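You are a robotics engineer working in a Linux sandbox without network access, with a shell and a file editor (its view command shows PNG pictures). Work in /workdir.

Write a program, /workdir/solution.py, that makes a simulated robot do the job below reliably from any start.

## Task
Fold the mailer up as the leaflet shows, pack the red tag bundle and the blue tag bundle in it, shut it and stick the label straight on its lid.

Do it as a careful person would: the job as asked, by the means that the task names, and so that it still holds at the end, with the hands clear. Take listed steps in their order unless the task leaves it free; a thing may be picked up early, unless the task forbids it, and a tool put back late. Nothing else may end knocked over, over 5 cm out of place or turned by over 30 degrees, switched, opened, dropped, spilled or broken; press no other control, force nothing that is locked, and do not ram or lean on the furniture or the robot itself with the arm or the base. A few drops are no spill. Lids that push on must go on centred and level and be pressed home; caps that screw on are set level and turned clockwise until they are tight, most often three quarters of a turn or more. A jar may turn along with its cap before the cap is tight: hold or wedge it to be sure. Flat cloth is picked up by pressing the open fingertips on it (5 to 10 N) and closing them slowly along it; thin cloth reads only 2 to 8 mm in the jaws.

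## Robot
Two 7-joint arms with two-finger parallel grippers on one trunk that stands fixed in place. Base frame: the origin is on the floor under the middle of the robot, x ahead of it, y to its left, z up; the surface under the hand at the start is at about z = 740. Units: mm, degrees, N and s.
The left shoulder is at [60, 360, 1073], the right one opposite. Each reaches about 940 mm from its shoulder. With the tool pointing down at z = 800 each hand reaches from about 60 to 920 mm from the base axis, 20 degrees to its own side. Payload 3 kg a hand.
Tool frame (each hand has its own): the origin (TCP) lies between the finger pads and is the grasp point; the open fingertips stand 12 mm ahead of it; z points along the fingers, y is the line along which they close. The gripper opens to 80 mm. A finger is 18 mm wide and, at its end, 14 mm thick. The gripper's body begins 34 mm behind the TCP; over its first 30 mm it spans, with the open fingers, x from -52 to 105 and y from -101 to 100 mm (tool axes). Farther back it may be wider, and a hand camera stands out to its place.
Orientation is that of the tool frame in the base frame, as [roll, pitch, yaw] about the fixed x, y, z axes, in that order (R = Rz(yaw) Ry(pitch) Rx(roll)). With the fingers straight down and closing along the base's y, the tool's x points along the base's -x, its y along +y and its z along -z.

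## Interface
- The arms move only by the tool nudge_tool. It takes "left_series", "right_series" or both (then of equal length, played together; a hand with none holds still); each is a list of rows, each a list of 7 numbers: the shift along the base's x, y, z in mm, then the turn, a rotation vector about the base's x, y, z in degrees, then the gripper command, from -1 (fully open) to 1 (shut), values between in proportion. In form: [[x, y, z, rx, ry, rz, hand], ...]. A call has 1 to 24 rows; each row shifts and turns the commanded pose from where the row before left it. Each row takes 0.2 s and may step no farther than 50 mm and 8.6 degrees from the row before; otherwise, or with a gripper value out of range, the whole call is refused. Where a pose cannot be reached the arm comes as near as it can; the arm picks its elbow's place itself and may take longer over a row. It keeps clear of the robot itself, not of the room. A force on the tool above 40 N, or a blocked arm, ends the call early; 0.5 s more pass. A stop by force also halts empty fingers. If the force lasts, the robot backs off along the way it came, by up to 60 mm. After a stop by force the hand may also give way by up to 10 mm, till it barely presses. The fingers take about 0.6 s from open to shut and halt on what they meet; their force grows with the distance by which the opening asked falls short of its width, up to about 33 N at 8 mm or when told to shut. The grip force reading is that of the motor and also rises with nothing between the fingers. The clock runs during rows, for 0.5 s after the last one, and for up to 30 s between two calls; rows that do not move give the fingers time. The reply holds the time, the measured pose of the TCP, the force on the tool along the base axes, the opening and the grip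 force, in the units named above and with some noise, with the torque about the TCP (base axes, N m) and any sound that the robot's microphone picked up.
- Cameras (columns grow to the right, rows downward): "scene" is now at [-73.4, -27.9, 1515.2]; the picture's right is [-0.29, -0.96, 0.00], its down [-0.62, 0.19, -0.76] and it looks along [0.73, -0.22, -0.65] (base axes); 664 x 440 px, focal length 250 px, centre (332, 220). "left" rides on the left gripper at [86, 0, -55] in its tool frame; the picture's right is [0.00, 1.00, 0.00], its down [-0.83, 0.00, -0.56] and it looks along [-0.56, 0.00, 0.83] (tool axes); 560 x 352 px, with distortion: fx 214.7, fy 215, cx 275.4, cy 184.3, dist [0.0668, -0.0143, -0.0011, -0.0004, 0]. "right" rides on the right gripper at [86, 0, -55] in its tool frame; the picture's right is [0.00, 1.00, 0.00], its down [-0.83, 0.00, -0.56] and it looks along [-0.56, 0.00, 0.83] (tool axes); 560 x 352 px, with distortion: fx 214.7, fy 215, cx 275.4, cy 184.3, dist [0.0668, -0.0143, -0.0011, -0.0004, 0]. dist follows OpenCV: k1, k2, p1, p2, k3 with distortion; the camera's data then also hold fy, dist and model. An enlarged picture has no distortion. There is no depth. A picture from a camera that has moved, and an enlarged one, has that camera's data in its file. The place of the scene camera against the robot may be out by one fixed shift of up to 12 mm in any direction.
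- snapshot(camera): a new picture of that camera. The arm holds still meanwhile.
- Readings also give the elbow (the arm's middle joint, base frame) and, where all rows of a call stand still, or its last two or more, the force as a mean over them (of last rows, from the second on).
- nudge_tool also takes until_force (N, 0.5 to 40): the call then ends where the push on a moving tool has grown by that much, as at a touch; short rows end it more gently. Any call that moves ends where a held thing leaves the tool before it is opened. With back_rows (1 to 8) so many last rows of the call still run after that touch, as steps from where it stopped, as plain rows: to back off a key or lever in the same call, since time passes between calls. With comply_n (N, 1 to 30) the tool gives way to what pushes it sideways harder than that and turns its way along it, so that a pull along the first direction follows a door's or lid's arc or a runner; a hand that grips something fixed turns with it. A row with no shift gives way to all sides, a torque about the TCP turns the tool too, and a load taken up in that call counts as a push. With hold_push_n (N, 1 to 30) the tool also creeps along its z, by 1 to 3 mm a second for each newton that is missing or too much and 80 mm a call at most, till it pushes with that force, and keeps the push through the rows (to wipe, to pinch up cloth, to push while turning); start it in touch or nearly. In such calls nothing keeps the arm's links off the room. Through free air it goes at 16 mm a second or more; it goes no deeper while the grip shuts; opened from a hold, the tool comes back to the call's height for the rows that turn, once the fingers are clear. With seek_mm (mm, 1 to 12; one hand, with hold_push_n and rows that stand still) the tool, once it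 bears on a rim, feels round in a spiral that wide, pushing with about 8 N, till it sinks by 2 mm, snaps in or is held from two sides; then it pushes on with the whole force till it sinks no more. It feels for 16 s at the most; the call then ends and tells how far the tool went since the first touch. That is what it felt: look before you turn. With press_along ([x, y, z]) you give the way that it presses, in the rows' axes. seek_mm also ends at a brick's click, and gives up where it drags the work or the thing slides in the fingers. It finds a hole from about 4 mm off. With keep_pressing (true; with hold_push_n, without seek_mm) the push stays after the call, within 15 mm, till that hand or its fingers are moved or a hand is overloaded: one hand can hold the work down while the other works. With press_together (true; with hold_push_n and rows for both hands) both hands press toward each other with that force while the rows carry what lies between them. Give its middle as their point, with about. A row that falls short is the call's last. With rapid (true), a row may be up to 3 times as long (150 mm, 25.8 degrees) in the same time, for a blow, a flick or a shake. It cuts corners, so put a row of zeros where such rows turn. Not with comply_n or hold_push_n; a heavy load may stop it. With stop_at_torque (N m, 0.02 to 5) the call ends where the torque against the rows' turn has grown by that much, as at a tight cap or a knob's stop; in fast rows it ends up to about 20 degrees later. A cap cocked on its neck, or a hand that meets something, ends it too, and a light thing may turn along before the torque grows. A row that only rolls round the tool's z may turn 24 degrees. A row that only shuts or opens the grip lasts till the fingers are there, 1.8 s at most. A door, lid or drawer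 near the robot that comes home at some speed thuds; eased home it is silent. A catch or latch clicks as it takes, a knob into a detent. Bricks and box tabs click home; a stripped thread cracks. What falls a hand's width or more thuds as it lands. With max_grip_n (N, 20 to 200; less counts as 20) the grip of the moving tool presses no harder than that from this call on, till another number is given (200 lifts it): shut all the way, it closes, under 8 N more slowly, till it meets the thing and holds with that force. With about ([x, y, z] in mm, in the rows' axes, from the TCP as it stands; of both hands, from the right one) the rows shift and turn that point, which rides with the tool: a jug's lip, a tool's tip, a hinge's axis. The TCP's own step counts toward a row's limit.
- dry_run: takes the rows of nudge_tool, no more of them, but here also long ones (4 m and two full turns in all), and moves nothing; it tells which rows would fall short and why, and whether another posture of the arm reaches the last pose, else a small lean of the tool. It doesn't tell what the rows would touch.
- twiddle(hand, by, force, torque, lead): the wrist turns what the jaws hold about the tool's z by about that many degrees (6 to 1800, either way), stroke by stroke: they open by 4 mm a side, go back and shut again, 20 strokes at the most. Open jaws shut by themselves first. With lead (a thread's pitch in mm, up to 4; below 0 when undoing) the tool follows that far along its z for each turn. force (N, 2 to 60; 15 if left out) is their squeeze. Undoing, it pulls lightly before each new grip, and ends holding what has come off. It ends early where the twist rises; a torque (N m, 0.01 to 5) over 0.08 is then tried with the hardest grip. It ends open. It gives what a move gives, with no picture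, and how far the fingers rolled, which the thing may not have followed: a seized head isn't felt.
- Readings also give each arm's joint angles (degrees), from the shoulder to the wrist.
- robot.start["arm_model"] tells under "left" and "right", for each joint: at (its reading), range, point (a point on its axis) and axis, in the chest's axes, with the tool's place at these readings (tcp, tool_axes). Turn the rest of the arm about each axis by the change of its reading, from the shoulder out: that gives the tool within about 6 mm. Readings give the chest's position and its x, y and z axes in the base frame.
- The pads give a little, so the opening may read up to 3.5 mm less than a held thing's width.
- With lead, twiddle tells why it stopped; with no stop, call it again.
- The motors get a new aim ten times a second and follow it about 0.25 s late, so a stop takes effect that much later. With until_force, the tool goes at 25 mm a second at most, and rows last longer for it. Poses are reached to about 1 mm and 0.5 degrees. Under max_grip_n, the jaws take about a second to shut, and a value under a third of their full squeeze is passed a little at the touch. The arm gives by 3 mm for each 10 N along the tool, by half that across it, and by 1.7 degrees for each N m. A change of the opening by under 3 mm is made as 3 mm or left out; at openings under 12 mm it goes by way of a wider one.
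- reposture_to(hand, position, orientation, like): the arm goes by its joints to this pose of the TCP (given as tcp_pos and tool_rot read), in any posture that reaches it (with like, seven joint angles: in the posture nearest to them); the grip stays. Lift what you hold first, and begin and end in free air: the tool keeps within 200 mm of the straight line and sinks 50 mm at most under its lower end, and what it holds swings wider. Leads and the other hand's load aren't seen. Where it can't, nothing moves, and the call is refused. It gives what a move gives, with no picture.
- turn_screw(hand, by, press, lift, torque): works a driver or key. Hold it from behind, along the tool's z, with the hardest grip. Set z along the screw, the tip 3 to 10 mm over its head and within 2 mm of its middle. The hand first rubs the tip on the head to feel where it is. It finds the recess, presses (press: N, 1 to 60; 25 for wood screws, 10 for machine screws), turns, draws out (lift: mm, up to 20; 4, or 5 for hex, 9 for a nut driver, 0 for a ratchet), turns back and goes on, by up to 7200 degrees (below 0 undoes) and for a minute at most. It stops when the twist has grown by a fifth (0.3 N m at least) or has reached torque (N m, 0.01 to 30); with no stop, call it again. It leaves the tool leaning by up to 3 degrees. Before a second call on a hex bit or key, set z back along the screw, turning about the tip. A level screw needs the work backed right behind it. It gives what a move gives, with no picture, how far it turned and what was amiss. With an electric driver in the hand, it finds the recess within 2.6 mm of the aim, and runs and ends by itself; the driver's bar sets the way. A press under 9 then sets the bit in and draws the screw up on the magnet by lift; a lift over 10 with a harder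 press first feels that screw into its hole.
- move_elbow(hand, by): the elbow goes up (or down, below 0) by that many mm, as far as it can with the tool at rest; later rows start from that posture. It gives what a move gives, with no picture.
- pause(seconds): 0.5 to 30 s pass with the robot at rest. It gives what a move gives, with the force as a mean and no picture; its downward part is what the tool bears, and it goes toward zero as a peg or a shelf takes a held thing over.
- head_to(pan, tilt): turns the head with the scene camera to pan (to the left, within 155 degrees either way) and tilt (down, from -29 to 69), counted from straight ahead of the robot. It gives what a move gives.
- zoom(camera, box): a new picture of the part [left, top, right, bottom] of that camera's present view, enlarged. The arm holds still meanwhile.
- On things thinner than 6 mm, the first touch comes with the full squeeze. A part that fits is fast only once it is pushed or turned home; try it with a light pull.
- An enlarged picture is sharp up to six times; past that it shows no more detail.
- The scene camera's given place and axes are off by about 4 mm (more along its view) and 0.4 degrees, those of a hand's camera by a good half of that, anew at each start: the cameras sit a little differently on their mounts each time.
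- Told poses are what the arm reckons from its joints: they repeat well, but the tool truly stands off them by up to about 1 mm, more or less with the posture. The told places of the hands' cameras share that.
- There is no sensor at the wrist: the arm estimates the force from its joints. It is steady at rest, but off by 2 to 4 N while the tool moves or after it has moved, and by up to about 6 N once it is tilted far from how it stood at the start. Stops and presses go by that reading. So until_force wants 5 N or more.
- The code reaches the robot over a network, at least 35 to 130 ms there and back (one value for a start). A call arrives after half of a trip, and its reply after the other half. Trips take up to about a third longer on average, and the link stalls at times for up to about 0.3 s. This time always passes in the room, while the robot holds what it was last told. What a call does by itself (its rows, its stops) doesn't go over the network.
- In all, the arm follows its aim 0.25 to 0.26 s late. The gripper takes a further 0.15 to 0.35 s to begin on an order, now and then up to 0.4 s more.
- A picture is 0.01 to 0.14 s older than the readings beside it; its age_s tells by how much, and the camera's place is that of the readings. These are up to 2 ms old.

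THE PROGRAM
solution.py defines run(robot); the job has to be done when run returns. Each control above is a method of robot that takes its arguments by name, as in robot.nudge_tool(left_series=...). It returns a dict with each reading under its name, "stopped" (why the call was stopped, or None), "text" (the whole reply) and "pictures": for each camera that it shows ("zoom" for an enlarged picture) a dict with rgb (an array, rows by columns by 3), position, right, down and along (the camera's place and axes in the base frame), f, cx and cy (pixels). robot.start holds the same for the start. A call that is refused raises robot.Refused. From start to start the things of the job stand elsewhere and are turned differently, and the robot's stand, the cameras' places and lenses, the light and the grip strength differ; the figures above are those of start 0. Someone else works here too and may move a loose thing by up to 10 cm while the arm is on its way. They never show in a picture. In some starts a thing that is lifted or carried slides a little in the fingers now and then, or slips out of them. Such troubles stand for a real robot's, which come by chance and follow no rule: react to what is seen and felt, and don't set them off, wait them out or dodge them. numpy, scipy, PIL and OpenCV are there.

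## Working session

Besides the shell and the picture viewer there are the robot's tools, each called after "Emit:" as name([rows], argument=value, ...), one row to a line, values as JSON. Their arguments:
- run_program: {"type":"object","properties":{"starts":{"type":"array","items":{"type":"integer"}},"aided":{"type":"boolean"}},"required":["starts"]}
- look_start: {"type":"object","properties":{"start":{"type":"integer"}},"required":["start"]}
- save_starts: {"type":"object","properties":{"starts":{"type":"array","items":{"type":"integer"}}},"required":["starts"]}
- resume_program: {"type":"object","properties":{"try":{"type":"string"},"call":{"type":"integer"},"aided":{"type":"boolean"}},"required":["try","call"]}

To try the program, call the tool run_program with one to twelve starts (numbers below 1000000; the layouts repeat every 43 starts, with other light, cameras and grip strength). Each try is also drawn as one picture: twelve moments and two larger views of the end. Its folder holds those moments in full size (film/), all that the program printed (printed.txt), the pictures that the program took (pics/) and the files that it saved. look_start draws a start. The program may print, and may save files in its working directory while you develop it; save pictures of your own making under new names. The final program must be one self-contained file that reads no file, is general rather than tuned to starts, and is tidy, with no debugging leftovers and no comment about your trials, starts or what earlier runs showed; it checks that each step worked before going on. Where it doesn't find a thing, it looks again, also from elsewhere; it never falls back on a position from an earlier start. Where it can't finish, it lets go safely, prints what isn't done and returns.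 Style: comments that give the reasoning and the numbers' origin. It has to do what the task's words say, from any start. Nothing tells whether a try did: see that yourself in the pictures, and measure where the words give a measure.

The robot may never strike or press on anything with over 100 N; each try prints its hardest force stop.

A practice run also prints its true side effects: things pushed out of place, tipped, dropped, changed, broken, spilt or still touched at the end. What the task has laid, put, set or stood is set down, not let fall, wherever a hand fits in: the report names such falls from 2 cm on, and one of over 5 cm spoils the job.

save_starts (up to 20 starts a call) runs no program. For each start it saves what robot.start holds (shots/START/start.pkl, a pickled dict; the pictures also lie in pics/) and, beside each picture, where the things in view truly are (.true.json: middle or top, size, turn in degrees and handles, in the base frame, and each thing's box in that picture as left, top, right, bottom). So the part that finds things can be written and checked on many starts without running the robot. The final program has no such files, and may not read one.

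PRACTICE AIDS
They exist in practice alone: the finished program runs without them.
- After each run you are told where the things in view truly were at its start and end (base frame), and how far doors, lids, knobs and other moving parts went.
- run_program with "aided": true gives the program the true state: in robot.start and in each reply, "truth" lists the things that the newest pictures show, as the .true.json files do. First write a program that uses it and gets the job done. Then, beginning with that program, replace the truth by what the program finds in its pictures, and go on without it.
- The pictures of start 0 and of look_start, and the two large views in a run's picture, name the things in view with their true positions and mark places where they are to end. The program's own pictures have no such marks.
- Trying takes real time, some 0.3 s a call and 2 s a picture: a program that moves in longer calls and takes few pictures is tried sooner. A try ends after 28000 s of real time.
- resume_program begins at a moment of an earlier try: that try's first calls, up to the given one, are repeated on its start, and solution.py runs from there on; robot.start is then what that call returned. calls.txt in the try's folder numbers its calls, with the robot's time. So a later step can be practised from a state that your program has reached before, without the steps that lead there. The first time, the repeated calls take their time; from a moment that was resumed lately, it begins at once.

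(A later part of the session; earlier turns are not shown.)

```bash
cd /workdir; ls; ls src dev; wc -l src/*.py dev/*.py; cat src/a_geometry.py src/b_card.py
```

```text
__pycache__
dev
pics
runs
shots
solution.py
src
start0
t.png
t0.png
t1.png
t2.png
tab.py
dev:
a1.py
a2.py
card.py
chain.py
e1.py
e2.py
e3.py
e4.py
e5.py
e6.py
e7.py
e8.py
e9.py
fake.py
geo.py
k1.py
k2.py
k3.py
k4.py
k5.py
k6.py
k7.py
kin.py
lay.py
lay2.py
lib.py
load.py
mk.sh
mont.py
r.py
s1.py
s2.py
s3.py
s4.py
s5.py
sim.py
top.py
util.py
v1.py
v2.py
v3.py

src:
a_geometry.py
b_card.py
c_vision.py
d_robot.py
   75 src/a_geometry.py
  100 src/b_card.py
  234 src/c_vision.py
  187 src/d_robot.py
   19 dev/a1.py
   17 dev/a2.py
   46 dev/card.py
   21 dev/chain.py
   25 dev/e1.py
   24 dev/e2.py
   17 dev/e3.py
   17 dev/e4.py
   39 dev/e5.py
   18 dev/e6.py
   10 dev/e7.py
   12 dev/e8.py
   12 dev/e9.py
   58 dev/fake.py
   23 dev/geo.py
   15 dev/k1.py
   31 dev/k2.py
    7 dev/k3.py
   18 dev/k4.py
    4 dev/k5.py
    9 dev/k6.py
    9 dev/k7.py
   28 dev/kin.py
    7 dev/lay.py
    6 dev/lay2.py
  130 dev/lib.py
   14 dev/load.py
   13 dev/mont.py
    2 dev/r.py
   28 dev/s1.py
   81 dev/s2.py
   52 dev/s3.py
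   64 dev/s4.py
   30 dev/s5.py
    7 dev/sim.py
    6 dev/top.py
   28 dev/util.py
   24 dev/v1.py
   16 dev/v2.py
   14 dev/v3.py
 1597 total
import math

import cv2
import numpy as np
from scipy import ndimage, optimize
from scipy.spatial.transform import Rotation

TABLE = 740.0       # height of the table top in the base frame
TOP_THICKNESS = 30.0
X, Y, Z = np.eye(3)


class Trouble(Exception):
    """A step did not work; the message says what was seen or felt."""


# ------------------------------------------------------------------ geometry

def cos(deg):
    return np.cos(np.radians(deg))


def sin(deg):
    return np.sin(np.radians(deg))


def wrap(deg, period=360):
    return (deg + period / 2) % period - period / 2


def heading(deg):
    return np.array([cos(deg), sin(deg), 0.0])


def turn(axis, deg):
    return Rotation.from_rotvec(np.asarray(axis) * np.radians(deg) / np.linalg.norm(axis)).as_matrix()


def steps(start, end, most):
    """Even steps of at most `most`, without the start and with the end."""
    return np.linspace(start, end, max(1, math.ceil(abs(end - start) / most - 1e-6)) + 1)[1:]


class Frame:
    """A place on the table. Calling it turns its own coordinates (z above the table) into base ones."""

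    def __init__(self, x, y, yaw):
        self.x, self.y, self.yaw = float(x), float(y), float(yaw)
        self.origin = np.array([x, y, TABLE])
        self.axes = np.array([heading(yaw), heading(yaw + 90), Z]).T

    def __call__(self, x, y, z=0.0):
        return self.origin + self.way(x, y, z)

    def way(self, x, y, z=0.0):
        return self.axes @ np.array([x, y, z], float)

    def to_base(self, points):
        return self.origin + points @ self.axes.T

    def to_own(self, points):
        return (points - self.origin) @ self.axes

    def toward(self, other, share):
        x, y, _ = self.origin + (other.origin - self.origin) * share
        return Frame(x, y, self.yaw + wrap(other.yaw - self.yaw) * share)

    def gap(self, other, radius=100):
        """How far a point that far from the middle moves, at most, between the two places."""
        return np.linalg.norm(other.origin - self.origin) + radius * abs(np.radians(wrap(other.yaw - self.yaw)))

    def __str__(self):
        return f'({self.x:.1f}, {self.y:.1f}) turned {wrap(self.yaw):.1f}'


# ------------------------------------------------------------------ the mailer's shape
# Own axes: origin in the middle of the floor panel, x to the right, y toward the lid.
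# All sizes are measured on top views of the flat blank.

HALF_CARD = 1.25    # half the card's thickness; creases lie this high above the table
DEPTH = 54.0        # from the middle to the front and back creases
WIDTH = 88.3        # from the middle to the side creases
WALL = 57.0         # height of the walls
LID = 104.6         # from the lid's crease to the tuck flap's
RIM = WALL + HALF_CARD


def oblong(x0, x1, y0, y1):
    return [(x0, y0), (x1, y0), (x1, y1), (x0, y1)]


def list_panels():
    """name: (parent, a point on the crease, the axis it folds up about, outline in the flat blank)."""
    ear = [(85, 57.5), (131.5, 57.5), (135.5, 61), (135.5, 94), (111, 108), (85, 109.5)]
    wing = [(77, 114), (88, 115.5), (100, 124), (111, 138), (125.5, 158), (125.5, 192.5), (77, 210)]
    tuck = [(-72.5, 215.6), (72.5, 215.6), (72.5, 252), (58, 267), (-58, 267), (-72.5, 252)]
    panels = {'floor': (None, (0, 0), X, oblong(-WIDTH, WIDTH, -DEPTH, DEPTH)),
              'front': ('floor', (0, -DEPTH), -X, oblong(-85, 85, -111, -DEPTH)),
              'back': ('floor', (0, DEPTH), X, oblong(-85, 85, DEPTH, 111)),
              'lid': ('back', (0, 111), X, oblong(-77.5, 77.5, 111, 215.6)),
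              'tuck': ('lid', (0, 215.6), X, tuck)}
    for side, s in (('right', 1), ('left', -1)):
        for name, parent, x, outline in (
                ('front ear', 'front', 85, [(x, -y) for x, y in ear]),
                ('back ear', 'back', 85, ear),
                ('wing', 'lid', 77, wing),
                ('outer', 'floor', WIDTH, oblong(WIDTH, 145.3, -55.7, 55.7)),
                ('top', side + ' outer', 145.3, oblong(145.3, 152, -52, 52)),
                ('inner', side + ' top', 152, [(152, -52), (209, -49), (209, 49), (152, 52)])):
            panels[f'{side} {name}'] = (parent, (s * x, 0), -s * Y, [(s * u, v) for u, v in outline])
    return panels


PANELS = list_panels()


def panel_poses(folds):
    """One 4 x 4 matrix for each panel, from the flat blank to the mailer folded by these angles."""
    poses = {None: np.eye(4)}
    for name, (parent, point, axis, _) in PANELS.items():
        poses[name] = poses[parent]
        if folds.get(name):
            crease, fold = np.array([*point, HALF_CARD]), np.eye(4)
            fold[:3, :3] = turn(axis, folds[name])
            fold[:3, 3] = crease - fold[:3, :3] @ crease
            poses[name] = poses[parent] @ fold
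    return np.array([poses[name] for name in PANELS])


class Shape:
    """Flat faces and points along their borders, each riding on one part (a panel) of a thing."""

    def __init__(self, outlines, heights, poses):
        self.poses, self.faces = poses, []
        border, inside = [], []
        for part, outline in enumerate(np.array(o, float) for o in outlines):
            for z in heights:
                self.faces.append((part, np.c_[outline, np.full(len(outline), z)]))
                for a, b in zip(outline, np.roll(outline, -1, 0)):
                    count = max(1, int(np.linalg.norm(b - a) / 5))
                    along = (b - a) / np.linalg.norm(b - a)
                    border += [(part, *(a + (b - a) * (k + .5) / count), z, *along, 0) for k in range(count)]
            low, high = outline.min(0) + 5, outline.max(0) - 5
            inside += [(part, x, y, max(heights))
                       for x in np.linspace(low[0], high[0], int((high - low)[0] / 20) + 2)
                       for y in np.linspace(low[1], high[1], int((high - low)[1] / 20) + 2)
                       if cv2.pointPolygonTest(outline.astype(np.float32), (x, y), True) > 3]
        self.border, self.inside = np.array(border), np.array(inside)

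    def place(self, rows, frame, folds):
        """Base coordinates of rows of (part, x, y, z)."""
        poses = self.poses(folds)[rows[:, 0].astype(int)]
        return frame.to_base(np.einsum('nij,nj->ni', poses[:, :3, :3], rows[:, 1:4]) + poses[:, :3, 3])

    def polygons(self, frame, folds):
        poses = self.poses(folds)
        return [frame.to_base(face @ poses[part, :3, :3].T + poses[part, :3, 3]) for part, face in self.faces]


MAILER = Shape([panel[3] for panel in PANELS.values()], (0, 2 * HALF_CARD), panel_poses)


def level_pose(folds):
    """Pose of a flat face at the height folds['z'], tipped about its y axis by folds['tip']."""
    pose = np.eye(4)
    pose[:3, :3], pose[2, 3] = turn(Y, folds.get('tip', 0)), folds['z']
    return pose[None]


BUNDLE = Shape([oblong(-46, 46, -19.5, 19.5)], (0,), level_pose)    # the top tag
LABEL = Shape([oblong(-30, 30, -42.5, 42.5)], (0,), level_pose)     # its text reads upright from -y
BUNDLE_HEIGHT = 17.0
FEEDER_HEIGHT = 75.0
```

```bash
cd /workdir; cat src/c_vision.py
```

```text
# ------------------------------------------------------------------ seeing

class View:
    """A picture, its camera and what its colours say."""

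    def __init__(self, data, mount=np.zeros(6)):
        self.data, self.mount = data, mount
        self.height, self.width = data['rgb'].shape[:2]
        self.rgb = cv2.GaussianBlur(data['rgb'].astype(np.float32), (0, 0), .7)
        r, g, b = np.moveaxis(self.rgb + 6, 2, 0)      # the 6 quiets the grain in dark places
        # Log ratios to green do not change with the light's strength. Typical (red, blue):
        # table (-0.3, -0.25), card (0.2, -0.35), red tags (1.2, 0.1), blue tags (-0.4, 0.45), paper (0, 0).
        red, blue = np.log(r / g), np.log(b / g)
        self.value = self.rgb.max(2)
        self.table = (red < -.1) & (blue < -.06) & (self.value > 15)
        self.card = (red > .07) & (red < .7) & (blue < -.15) & (self.value > 25)
        self.red = (red > .6) & (blue > -.25)
        self.blue = (blue > .27) & (red < 0) & (self.value > 50)
        self.paper = (abs(red - blue) < .16) & (abs(red) < .22) & (self.value > 85)
        self.warmth = r - g

    def camera(self, mount=None):
        """Place and axes of the camera, set right by `mount`: a shift and a turn (degrees) in its own axes."""
        mount = self.mount if mount is None else mount
        axes = np.array([self.data[k] for k in ('right', 'down', 'along')], float)
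        return (self.data['position'] + mount[:3] @ axes,
                Rotation.from_rotvec(np.radians(mount[3:])).as_matrix() @ axes)

    def project(self, points, mount=None):
        """Pixels of base points; those behind or far beside the camera land well outside the picture."""
        place, axes = self.camera(mount)
        x, y, z = np.moveaxis((points - place) @ axes.T, -1, 0)
        x, y = x / np.maximum(z, 1), y / np.maximum(z, 1)
        if self.data.get('dist') is not None:
            k1, k2, p1, p2, k3 = self.data['dist']
            r2 = np.minimum(x * x + y * y, 3)
            scale = 1 + r2 * (k1 + r2 * (k2 + r2 * k3))
            cx, cy = np.clip(x, -2, 2), np.clip(y, -2, 2)
            x, y = (x * scale + 2 * p1 * cx * cy + p2 * (r2 + 2 * cx * cx),
                    y * scale + 2 * p2 * cx * cy + p1 * (r2 + 2 * cy * cy))
        f = self.data['f']
        return np.stack([self.data['cx'] + f * x, self.data['cy'] + self.data.get('fy', f) * y], -1)

    @staticmethod
    def sample(image, pixels):
        return ndimage.map_coordinates(image.astype(np.float32), [pixels[..., 1], pixels[..., 0]], order=1)

    def cover(self, polygons):
        """The pixels that these faces cover."""
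        mask = np.zeros((self.height, self.width), np.uint8)
        for polygon in polygons:
            rim = np.concatenate([np.linspace(a, b, 4, endpoint=False) for a, b in zip(polygon, np.roll(polygon, -1, 0))])
            cv2.fillPoly(mask, [np.round(np.clip(self.project(rim), -2e4, 2e4) * 16).astype(np.int32)], 1, shift=4)
        return mask

    def from_above(self, image, z=0.0):
        """The image as it lies on the level z above the table, on the grid MAP."""
        return self.sample(image, self.project(MAP + Z * z))


CELL = 3.0          # mm; about one pixel of the scene camera on the table
MAP = np.stack([*np.meshgrid(np.arange(150, 1100, CELL), np.arange(-750, 700, CELL), indexing='ij')], -1)
MAP = np.dstack([MAP, np.full(MAP.shape[:2], TABLE)])


def search(view, score, shape, folds, guess, reach, swing):
    """The place within `reach` mm and `swing` degrees of the guess where the shape covers most of `score`."""
    points = shape.place(shape.inside, Frame(0, 0, 0), folds) - Z * TABLE
    while reach > 3:
        shifts = np.linspace(-reach, reach, 2 * int(np.clip(reach / 22, 4, 20)) + 1)
        shifts = np.array([(guess.x + x, guess.y + y, TABLE) for x in shifts for y in shifts])
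        turns = np.linspace(-swing, swing, 2 * int(np.clip(swing / 10, 3, 18)) + 1)
        means = np.array([view.sample(score, view.project(
            shifts[:, None] + points @ Frame(0, 0, guess.yaw + a).axes.T)).mean(1) for a in turns])
        # Near-equal places are averaged, because the points keep off the border and so leave some play.
        a, k = np.unravel_index(means.argmax(), means.shape)
        close = np.argwhere(means >= means.max() - .002)
        close = close[(abs(close[:, 0] - a) <= 2) & (np.linalg.norm(shifts[close[:, 1]] - shifts[k], axis=1) < 25)]
        guess = Frame(*shifts[close[:, 1], :2].mean(0), guess.yaw + turns[close[:, 0]].mean())
        reach, swing = 1.2 * (shifts[1, 1] - shifts[0, 1]), 1.2 * (turns[1] - turns[0])
    return guess, means.max()


def match_border(view, shape, frame, folds, colours, reach):
    """Pair the shape's outline in the picture with steps from the thing's colour to its ground's.

    Gives the border rows that found a step within `reach` pixels, the step's pixel and the way across it.
    """
    thing, ground, contrast = colours(view)
    rows = shape.border
    pixels = view.project(shape.place(rows, frame, folds))
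    along = view.project(shape.place(np.c_[rows[:, 0], rows[:, 1:4] + rows[:, 4:]], frame, folds)) - pixels
    across = along[:, ::-1] * (1, -1) / np.maximum(np.linalg.norm(along, axis=1), 1e-6)[:, None]
    cover = view.cover(shape.polygons(frame, folds))
    ahead, behind = view.sample(cover, pixels + 1.6 * across), view.sample(cover, pixels - 1.6 * across)
    across *= np.sign(behind - ahead)[:, None]
    keep = (abs(ahead - behind) > .6) & (abs(pixels - (view.width / 2, view.height / 2)) <
                                         (view.width / 2 - 6, view.height / 2 - 6)).all(1)
    rows, pixels, across = rows[keep], pixels[keep], across[keep]
    offsets = np.arange(-reach - 5, reach + 5.1, .5)
    line = pixels[:, None] + offsets[:, None] * across[:, None]
    thing, ground, contrast = (view.sample(image, line) for image in (thing, ground, contrast))
    # At each offset: the thing 2 to 5 pixels inward, its ground as far outward, and the level midway between.
    count = len(offsets) - 20
    inward = lambda a: np.mean([a[:, k:k + count] for k in range(0, 7, 2)], 0)
    outward = lambda a: np.mean([a[:, k:k + count] for k in range(14, 21, 2)], 0)
    level = contrast[:, 10:-10] - (inward(contrast) + outward(contrast)) / 2
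    good = (inward(thing) > .6) & (outward(ground) > .6)
    crossing = good[:, :-1] & (level[:, :-1] > 0) & (level[:, 1:] <= 0)
    offsets = offsets[10:-11] + .5 * level[:, :-1] / np.maximum(level[:, :-1] - level[:, 1:], 1e-6)
    nearest = np.where(crossing, abs(offsets), np.inf).argmin(1)
    offsets, found = offsets[np.arange(len(rows)), nearest], crossing.any(1)
    return rows[found], (pixels + offsets[:, None] * across)[found], across[found]


def card_on_table(view):
    return view.card, view.table, view.warmth


class Fit:
    """A shape laid on its outline in some views.

    `loose` gives, for each fold to be measured along with the place, how many degrees its guess may be off.
    With `mounts` (one camera name for each view) those cameras' mounting errors are solved for too.
    """

    def __init__(self, views, shape, frame, folds=None, loose=None, colours=card_on_table,
                 reaches=(12, 6, 3, 2), mounts=()):
        folds, loose, names = folds or {}, loose or {}, sorted(set(mounts))
        start = np.array([frame.x, frame.y, frame.yaw, *(folds[k] for k in loose), *np.zeros(6 * len(names))])
        # A hand camera is said to be off by about 2 mm and 0.25 degrees.
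        spread = np.array([30, 30, 15, *loose.values(), *[2, 2, 3, .25, .25, .25] * len(names)])

        def unpack(state):
            self.frame = Frame(*state[:3])
            self.folds = {**folds, **dict(zip(loose, state[3:]))}
            self.mounts = dict(zip(names, state[3 + len(loose):].reshape(-1, 6)))
            for view, name in zip(views, mounts):
                view.mount = self.mounts[name]

        def misses(state):
            unpack(state)
            return np.concatenate([
                ((view.project(shape.place(rows, self.frame, self.folds)) - pixels) * across).sum(1)
                for view, (rows, pixels, across) in zip(views, pairs)])

        state = start
        for reach in reaches:
            unpack(state)
            pairs = [match_border(view, shape, self.frame, self.folds, colours, reach) for view in views]
            # Neighbouring points err alike, so each counts for less than its half pixel of scatter suggests.
            state = optimize.least_squares(
                lambda s: np.r_[misses(s) / 2, (s - start) / spread], state,
                loss='soft_l1', f_scale=reach / 8, x_scale=spread, max_nfev=12).x
        close = abs(misses(state)) < 1.2
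        parts = np.concatenate([rows[:, 0] for rows, _, _ in pairs]).astype(int)
        self.support = int(close.sum())
        self.seen = dict(zip(PANELS, np.bincount(parts[close], minlength=len(PANELS))))
        # The share of the thing's surface where the ground shows instead: near zero if the fit is right.
        inside = shape.place(shape.inside, self.frame, self.folds)
        self.bare = max(view.sample(colours(view)[1], view.project(inside)).mean() for view in views)


def patches(mask):
    """(frame, length, width) of each patch of a mask on the grid MAP; the frame's x runs along the length."""
    mask = cv2.morphologyEx(mask.astype(np.uint8), cv2.MORPH_CLOSE, np.ones((5, 5), np.uint8))   # closes over print
    mask = cv2.morphologyEx(mask, cv2.MORPH_OPEN, np.ones((3, 3), np.uint8))
    labels, count = ndimage.label(mask)
    for k in range(1, count + 1):
        (x, y), (a, b), yaw = cv2.minAreaRect(MAP[labels == k][:, :2].astype(np.float32))
        yield Frame(x, y, yaw + 90 * (b > a)), max(a, b) + CELL, min(a, b) + CELL


def see_edge(view):
    """x of the table's front edge, which runs square to the robot; None if too little of it shows."""
    green = ndimage.binary_erosion(view.from_above(view.table) > .5, np.ones((5, 1)), origin=(-2, 0))
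    in_view = view.from_above(np.ones_like(view.table)) > .5
    columns = [k for k in np.flatnonzero(green.any(0)) if abs(MAP[0, k, 1]) < 500
               and in_view[max(green[:, k].argmax() - 4, 0), k]]
    if len(columns) < 40:
        return None
    # Things that hang over the edge or hide it only ever put the first green farther off.
    x = np.percentile(MAP[green[:, columns].argmax(0), 0, 0], 25) - CELL / 2
    # From in front, the green begins at the foot of the top's front face.
    place = view.camera()[0]
    return x + max(x - place[0], 0) * TOP_THICKNESS / (place[2] - TABLE)


def see_bundle(view, colour, edge):
    """Frame of the bundle of that colour, told by its size from other red and blue things; or None."""
    found = [(abs(length - 92) + abs(width - 39), frame) for frame, length, width
             in patches(view.from_above(getattr(view, colour), BUNDLE_HEIGHT) > .5)
             if 60 < length < 112 and 25 < width < 56 and frame.x > edge - 20]
    return fit_bundle(view, colour, min(found, key=lambda f: f[0])[1], BUNDLE_HEIGHT).frame if found else None


def fit_bundle(view, colour, frame, z, loose=None):
    mask = getattr(view, colour)
    channel = view.rgb[..., 0 if colour == 'red' else 2]
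    return Fit([view], BUNDLE, frame, {'z': z, 'tip': 0}, loose,
               lambda v: (mask, ~mask, channel - v.rgb[..., 1]), (12, 6, 3))


def fit_label(view, frame, z):
    return Fit([view], LABEL, frame, {'z': z}, None,
               lambda v: (v.paper, ~v.paper, v.rgb.min(2)), (8, 4, 2))


def see_label(view):
    """Frame of the label, with its free end toward -y; or None. It is the white patch on a near-black block."""
    dark = view.from_above(view.value, FEEDER_HEIGHT) < .45 * np.median(view.value[view.table])
    best, most = None, .4
    for frame, length, width in patches(view.from_above(view.paper, FEEDER_HEIGHT) > .5):
        for yaw in (frame.yaw - 90, frame.yaw + 90) * (62 < length < 112 and 45 < width < 100):
            guess = Frame(frame.x, frame.y, yaw)
            # The block's top shows beside the label's fixed half and beyond that end.
            own = guess.to_own(MAP)
            top = (abs(own[..., 0]) < 50) & (abs(own[..., 1] - 40) < 40) & ((abs(own[..., 0]) > 36) | (own[..., 1] > 50))
            if top.any() and dark[top].mean() > most:
                best, most = guess, dark[top].mean()
    return best and fit_label(view, best, FEEDER_HEIGHT).frame


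def see_blank(view, edge):
    """Fit of the flat blank, wherever it lies on the table; or None."""
    # The floor is as brown as the card, so what lies before the edge counts neither for nor against a place.
    rim = [(edge, y) for y in np.linspace(-900, 900, 25)] + [(1500, 900), (1500, -900)]
    top = view.cover([np.array([(x, y, TABLE) for x, y in rim])])
    score = view.card * top - view.table.astype(float)
    frame, share = search(view, score, MAILER, {}, Frame(edge + 190, -50, 0), 380, 180)
    fit = Fit([view], MAILER, frame)
    return fit if share > .4 and fit.support > 120 and fit.bare < .04 else None
```

```bash
cd /workdir; cat src/d_robot.py
```

```text
# ------------------------------------------------------------------ moving

HANDS = ('left', 'right')
TIP = 12.4          # fingertips ahead of the TCP
FINGER = 14.0       # a fingertip's thickness
SHOULDER = {'left': np.array([60, 360, 1073.]), 'right': np.array([60, -360, 1073.])}


class Pose:
    """Place of the TCP, the tool's axes as columns, and the opening in mm."""

    def __init__(self, place, axes, opening):
        self.place, self.axes, self.opening = np.asarray(place, float), axes, opening

    def shifted(self, shift):
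        return Pose(self.place + shift, self.axes, self.opening)

    def raised(self, height):
        return self.shifted(Z * height)

    def backed(self, distance):
        return self.shifted(-self.axes[:, 2] * distance)

    def opened(self, opening):
        return Pose(self.place, self.axes, opening)

    def turned(self, point, axis, deg):
        rotation = turn(axis, deg)
        return Pose(point + rotation @ (self.place - point), rotation @ self.axes, self.opening)


def tool_axes(pointing, camera):
    """The fingers point along `pointing`, and the hand's camera stands out toward `camera`."""
    z = pointing / np.linalg.norm(pointing)
    x = camera - z * (camera @ z)
    x /= np.linalg.norm(x)
    return np.column_stack([x, np.cross(z, x), z])


def downward(camera, toward=X, lean=0.0):
    """Tool axes pointing down, with the wrist leaning by `lean` degrees `toward` a level direction."""
    return turn(np.cross(Z, toward), lean) @ tool_axes(-Z, camera)


def stretch(hand, pose):
    """Shoulder to wrist, from the arm model: the wrist is 207 behind the TCP and 88 aside; 719 is full stretch."""
    wrist = pose.backed(207).place - SHOULDER[hand]
    along = wrist @ pose.axes[:, 2]
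    return np.hypot(along, np.sqrt(wrist @ wrist - along ** 2) - 88)


class Section:
    """An upright plane across a crease, in which a hand folds: u runs along `way`, h up from `origin`.

    The jaws close in that plane. `roll` leans the wrist toward +u, `pitch` toward the camera's side.
    """

    def __init__(self, origin, way, camera):
        self.origin, self.way, self.camera = origin, way, camera

    def pose(self, u, h, roll, opening, across=0.0, ahead=0.0, pitch=0.0):
        """The point of the tool `across` toward +u and `ahead` of the TCP comes to (u, h)."""
        rolled = turn(np.cross(Z, self.way), roll)
        place = self.origin + self.way * u + Z * h - rolled @ (self.way * across - Z * ahead)
        return Pose(place, rolled @ downward(self.camera, self.camera, pitch), opening)

    def arc(self, radius, fold, *rest, **options):
        """The same for a point on a flap that lay toward -u and is folded up by `fold`."""
        return self.pose(-radius * cos(fold), HALF_CARD + radius * sin(fold), *rest, **options)


class Arms:
    """The robot's controls, with poses in place of rows."""

    def __init__(self, robot):
        self.robot, self.reply, self.heard = robot, robot.start, ''
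        self.aim = {hand: self.pose(hand) for hand in HANDS}
        self.mounts = {camera: np.zeros(6) for camera in (*HANDS, 'scene')}

    def pose(self, hand):
        axes = Rotation.from_euler('xyz', self.reply[hand + '_tool_rot'], degrees=True).as_matrix()
        return Pose(self.reply[hand + '_tcp_pos'], axes, self.opening(hand))

    def opening(self, hand):
        return self.reply[hand + '_gripper_width']

    def force(self, hand):
        return np.array(self.reply[hand + '_wrist_force'])

    def sync(self, *hands):
        """Rows count from the robot's own aim, which drifts from ours; at rest in free air it is the pose."""
        for hand in hands:
            self.aim[hand] = self.pose(hand).opened(self.aim[hand].opening)

    def call(self, control, **arguments):
        self.reply = getattr(self.robot, control)(**arguments)
        self.heard += ''.join(line for line in self.reply['text'].splitlines() if 'heard' in line)
        return self.reply

    def split(self, ways, step, swing):
        """For each hand, its aim and the poses from there on, all hands in step."""
        series = {hand: [self.aim[hand]] for hand in ways}
        for k in range(max(map(len, ways.values()))):
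            legs = {hand: (series[hand][-1], way[min(k, len(way) - 1)]) for hand, way in ways.items()}
            count = max(1, *(math.ceil(max(np.linalg.norm(row[:3]) / step, np.linalg.norm(row[3:6]) / swing) - 1e-6)
                             for row in (self.row(*leg) for leg in legs.values())))
            for hand, (a, b) in legs.items():
                row = np.array(self.row(a, b))
                series[hand] += [Pose(a.place + row[:3] * t,
                                      Rotation.from_rotvec(np.radians(row[3:6]) * t).as_matrix() @ a.axes, b.opening)
                                 for t in np.arange(1, count + 1) / count]
        return series

    @staticmethod
    def row(a, b):
        rotation = np.degrees(Rotation.from_matrix(b.axes @ a.axes.T).as_rotvec())
        return [*map(float, b.place - a.place), *map(float, rotation), float(np.clip(1 - b.opening / 40, -1, 1))]

    def move(self, left=None, right=None, step=40.0, swing=8.0, **options):
        """Take one hand or both through a pose or a list of poses; `step` and `swing` limit each 0.2 s."""
        ways = {hand: way if isinstance(way, list) else [way]
                for hand, way in zip(HANDS, (left, right)) if way is not None}
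        for _ in range(6):
            series = self.split(ways, step, swing)
            for first in range(0, len(series[next(iter(ways))]) - 1, 24):
                part = {hand: poses[first:first + 25] for hand, poses in series.items()}
                reply = self.call('nudge_tool', **options, **{
                    hand + '_series': list(map(self.row, poses, poses[1:])) for hand, poses in part.items()})
                self.aim.update({hand: poses[-1] for hand, poses in part.items()})
                if reply['stopped'] or 'out of reach' in reply['text']:
                    break
            else:
                return
            self.sync(*HANDS)
            if 'left the tool' not in reply['text']:
                raise Trouble(f"the {' and '.join(ways)} hand stopped: {reply['stopped'] or 'out of reach'}")
            # A flap that slides off both fingers also counts as a lost load. Go on from the nearest row;
            # the steps that do carry something check their grip themselves.
            done = np.argmin(sum(np.linalg.norm([self.row(self.pose(hand), pose) for pose in poses], axis=1)
                                 for hand, poses in ((h, [p.opened(40) for p in v]) for h, v in part.items())))
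            ways = {hand: poses[first + done:] + poses[-1:] for hand, poses in series.items()}
        raise Trouble('the moves kept ending early')

    def go(self, hand, way, **options):
        self.move(**{hand: way}, **options)

    def grip(self, hand, opening, rows=4, **options):
        """Set the opening in place; the fingers take up to 0.6 s and start 0.15 to 0.75 s late."""
        self.go(hand, [self.aim[hand].opened(opening)] * rows, **options)

    def settle(self, hand, pose, **options):
        """Come to a pose in free air within a millimetre."""
        self.go(hand, [pose] * 2, **options)
        self.sync(hand)

    def swing_to(self, hand, pose, *postures):
        """Go by the joints, in the first of these postures (seven angles) that the robot accepts."""
        orientation = Rotation.from_matrix(pose.axes).as_euler('xyz', degrees=True)
        for like in postures:
            try:
                reply = self.call('reposture_to', hand=hand, position=pose.place.tolist(),
                                  orientation=orientation.tolist(), like=list(map(float, like)))
            except self.robot.Refused as refusal:
                why = refusal
                continue
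            self.sync(hand)
            if reply['stopped']:
                raise Trouble(f"the {hand} arm stopped: {reply['stopped']}")
            return
        raise Trouble(f'the {hand} arm cannot get there: {why}')

    def wait(self, seconds):
        self.call('pause', seconds=seconds)

    def look(self, camera):
        return View(self.robot.snapshot(camera=camera)['pictures'][camera], self.mounts[camera])

    def zoom(self, view, centre, radius):
        """The scene camera's picture of that much round a point; `view` is a whole one from that camera."""
        middle = view.project(centre)
        half = min(radius * view.data['f'] / np.linalg.norm(centre - view.data['position']), view.width / 2 - 1)
        half = half * np.array([1, view.height / view.width])
        middle = np.clip(middle, half, (view.width - 1, view.height - 1) - half)
        box = [int(v) for v in (*(middle - half), *(middle + half))]
        return View(self.robot.zoom(camera='scene', box=box)['pictures']['zoom'])
```

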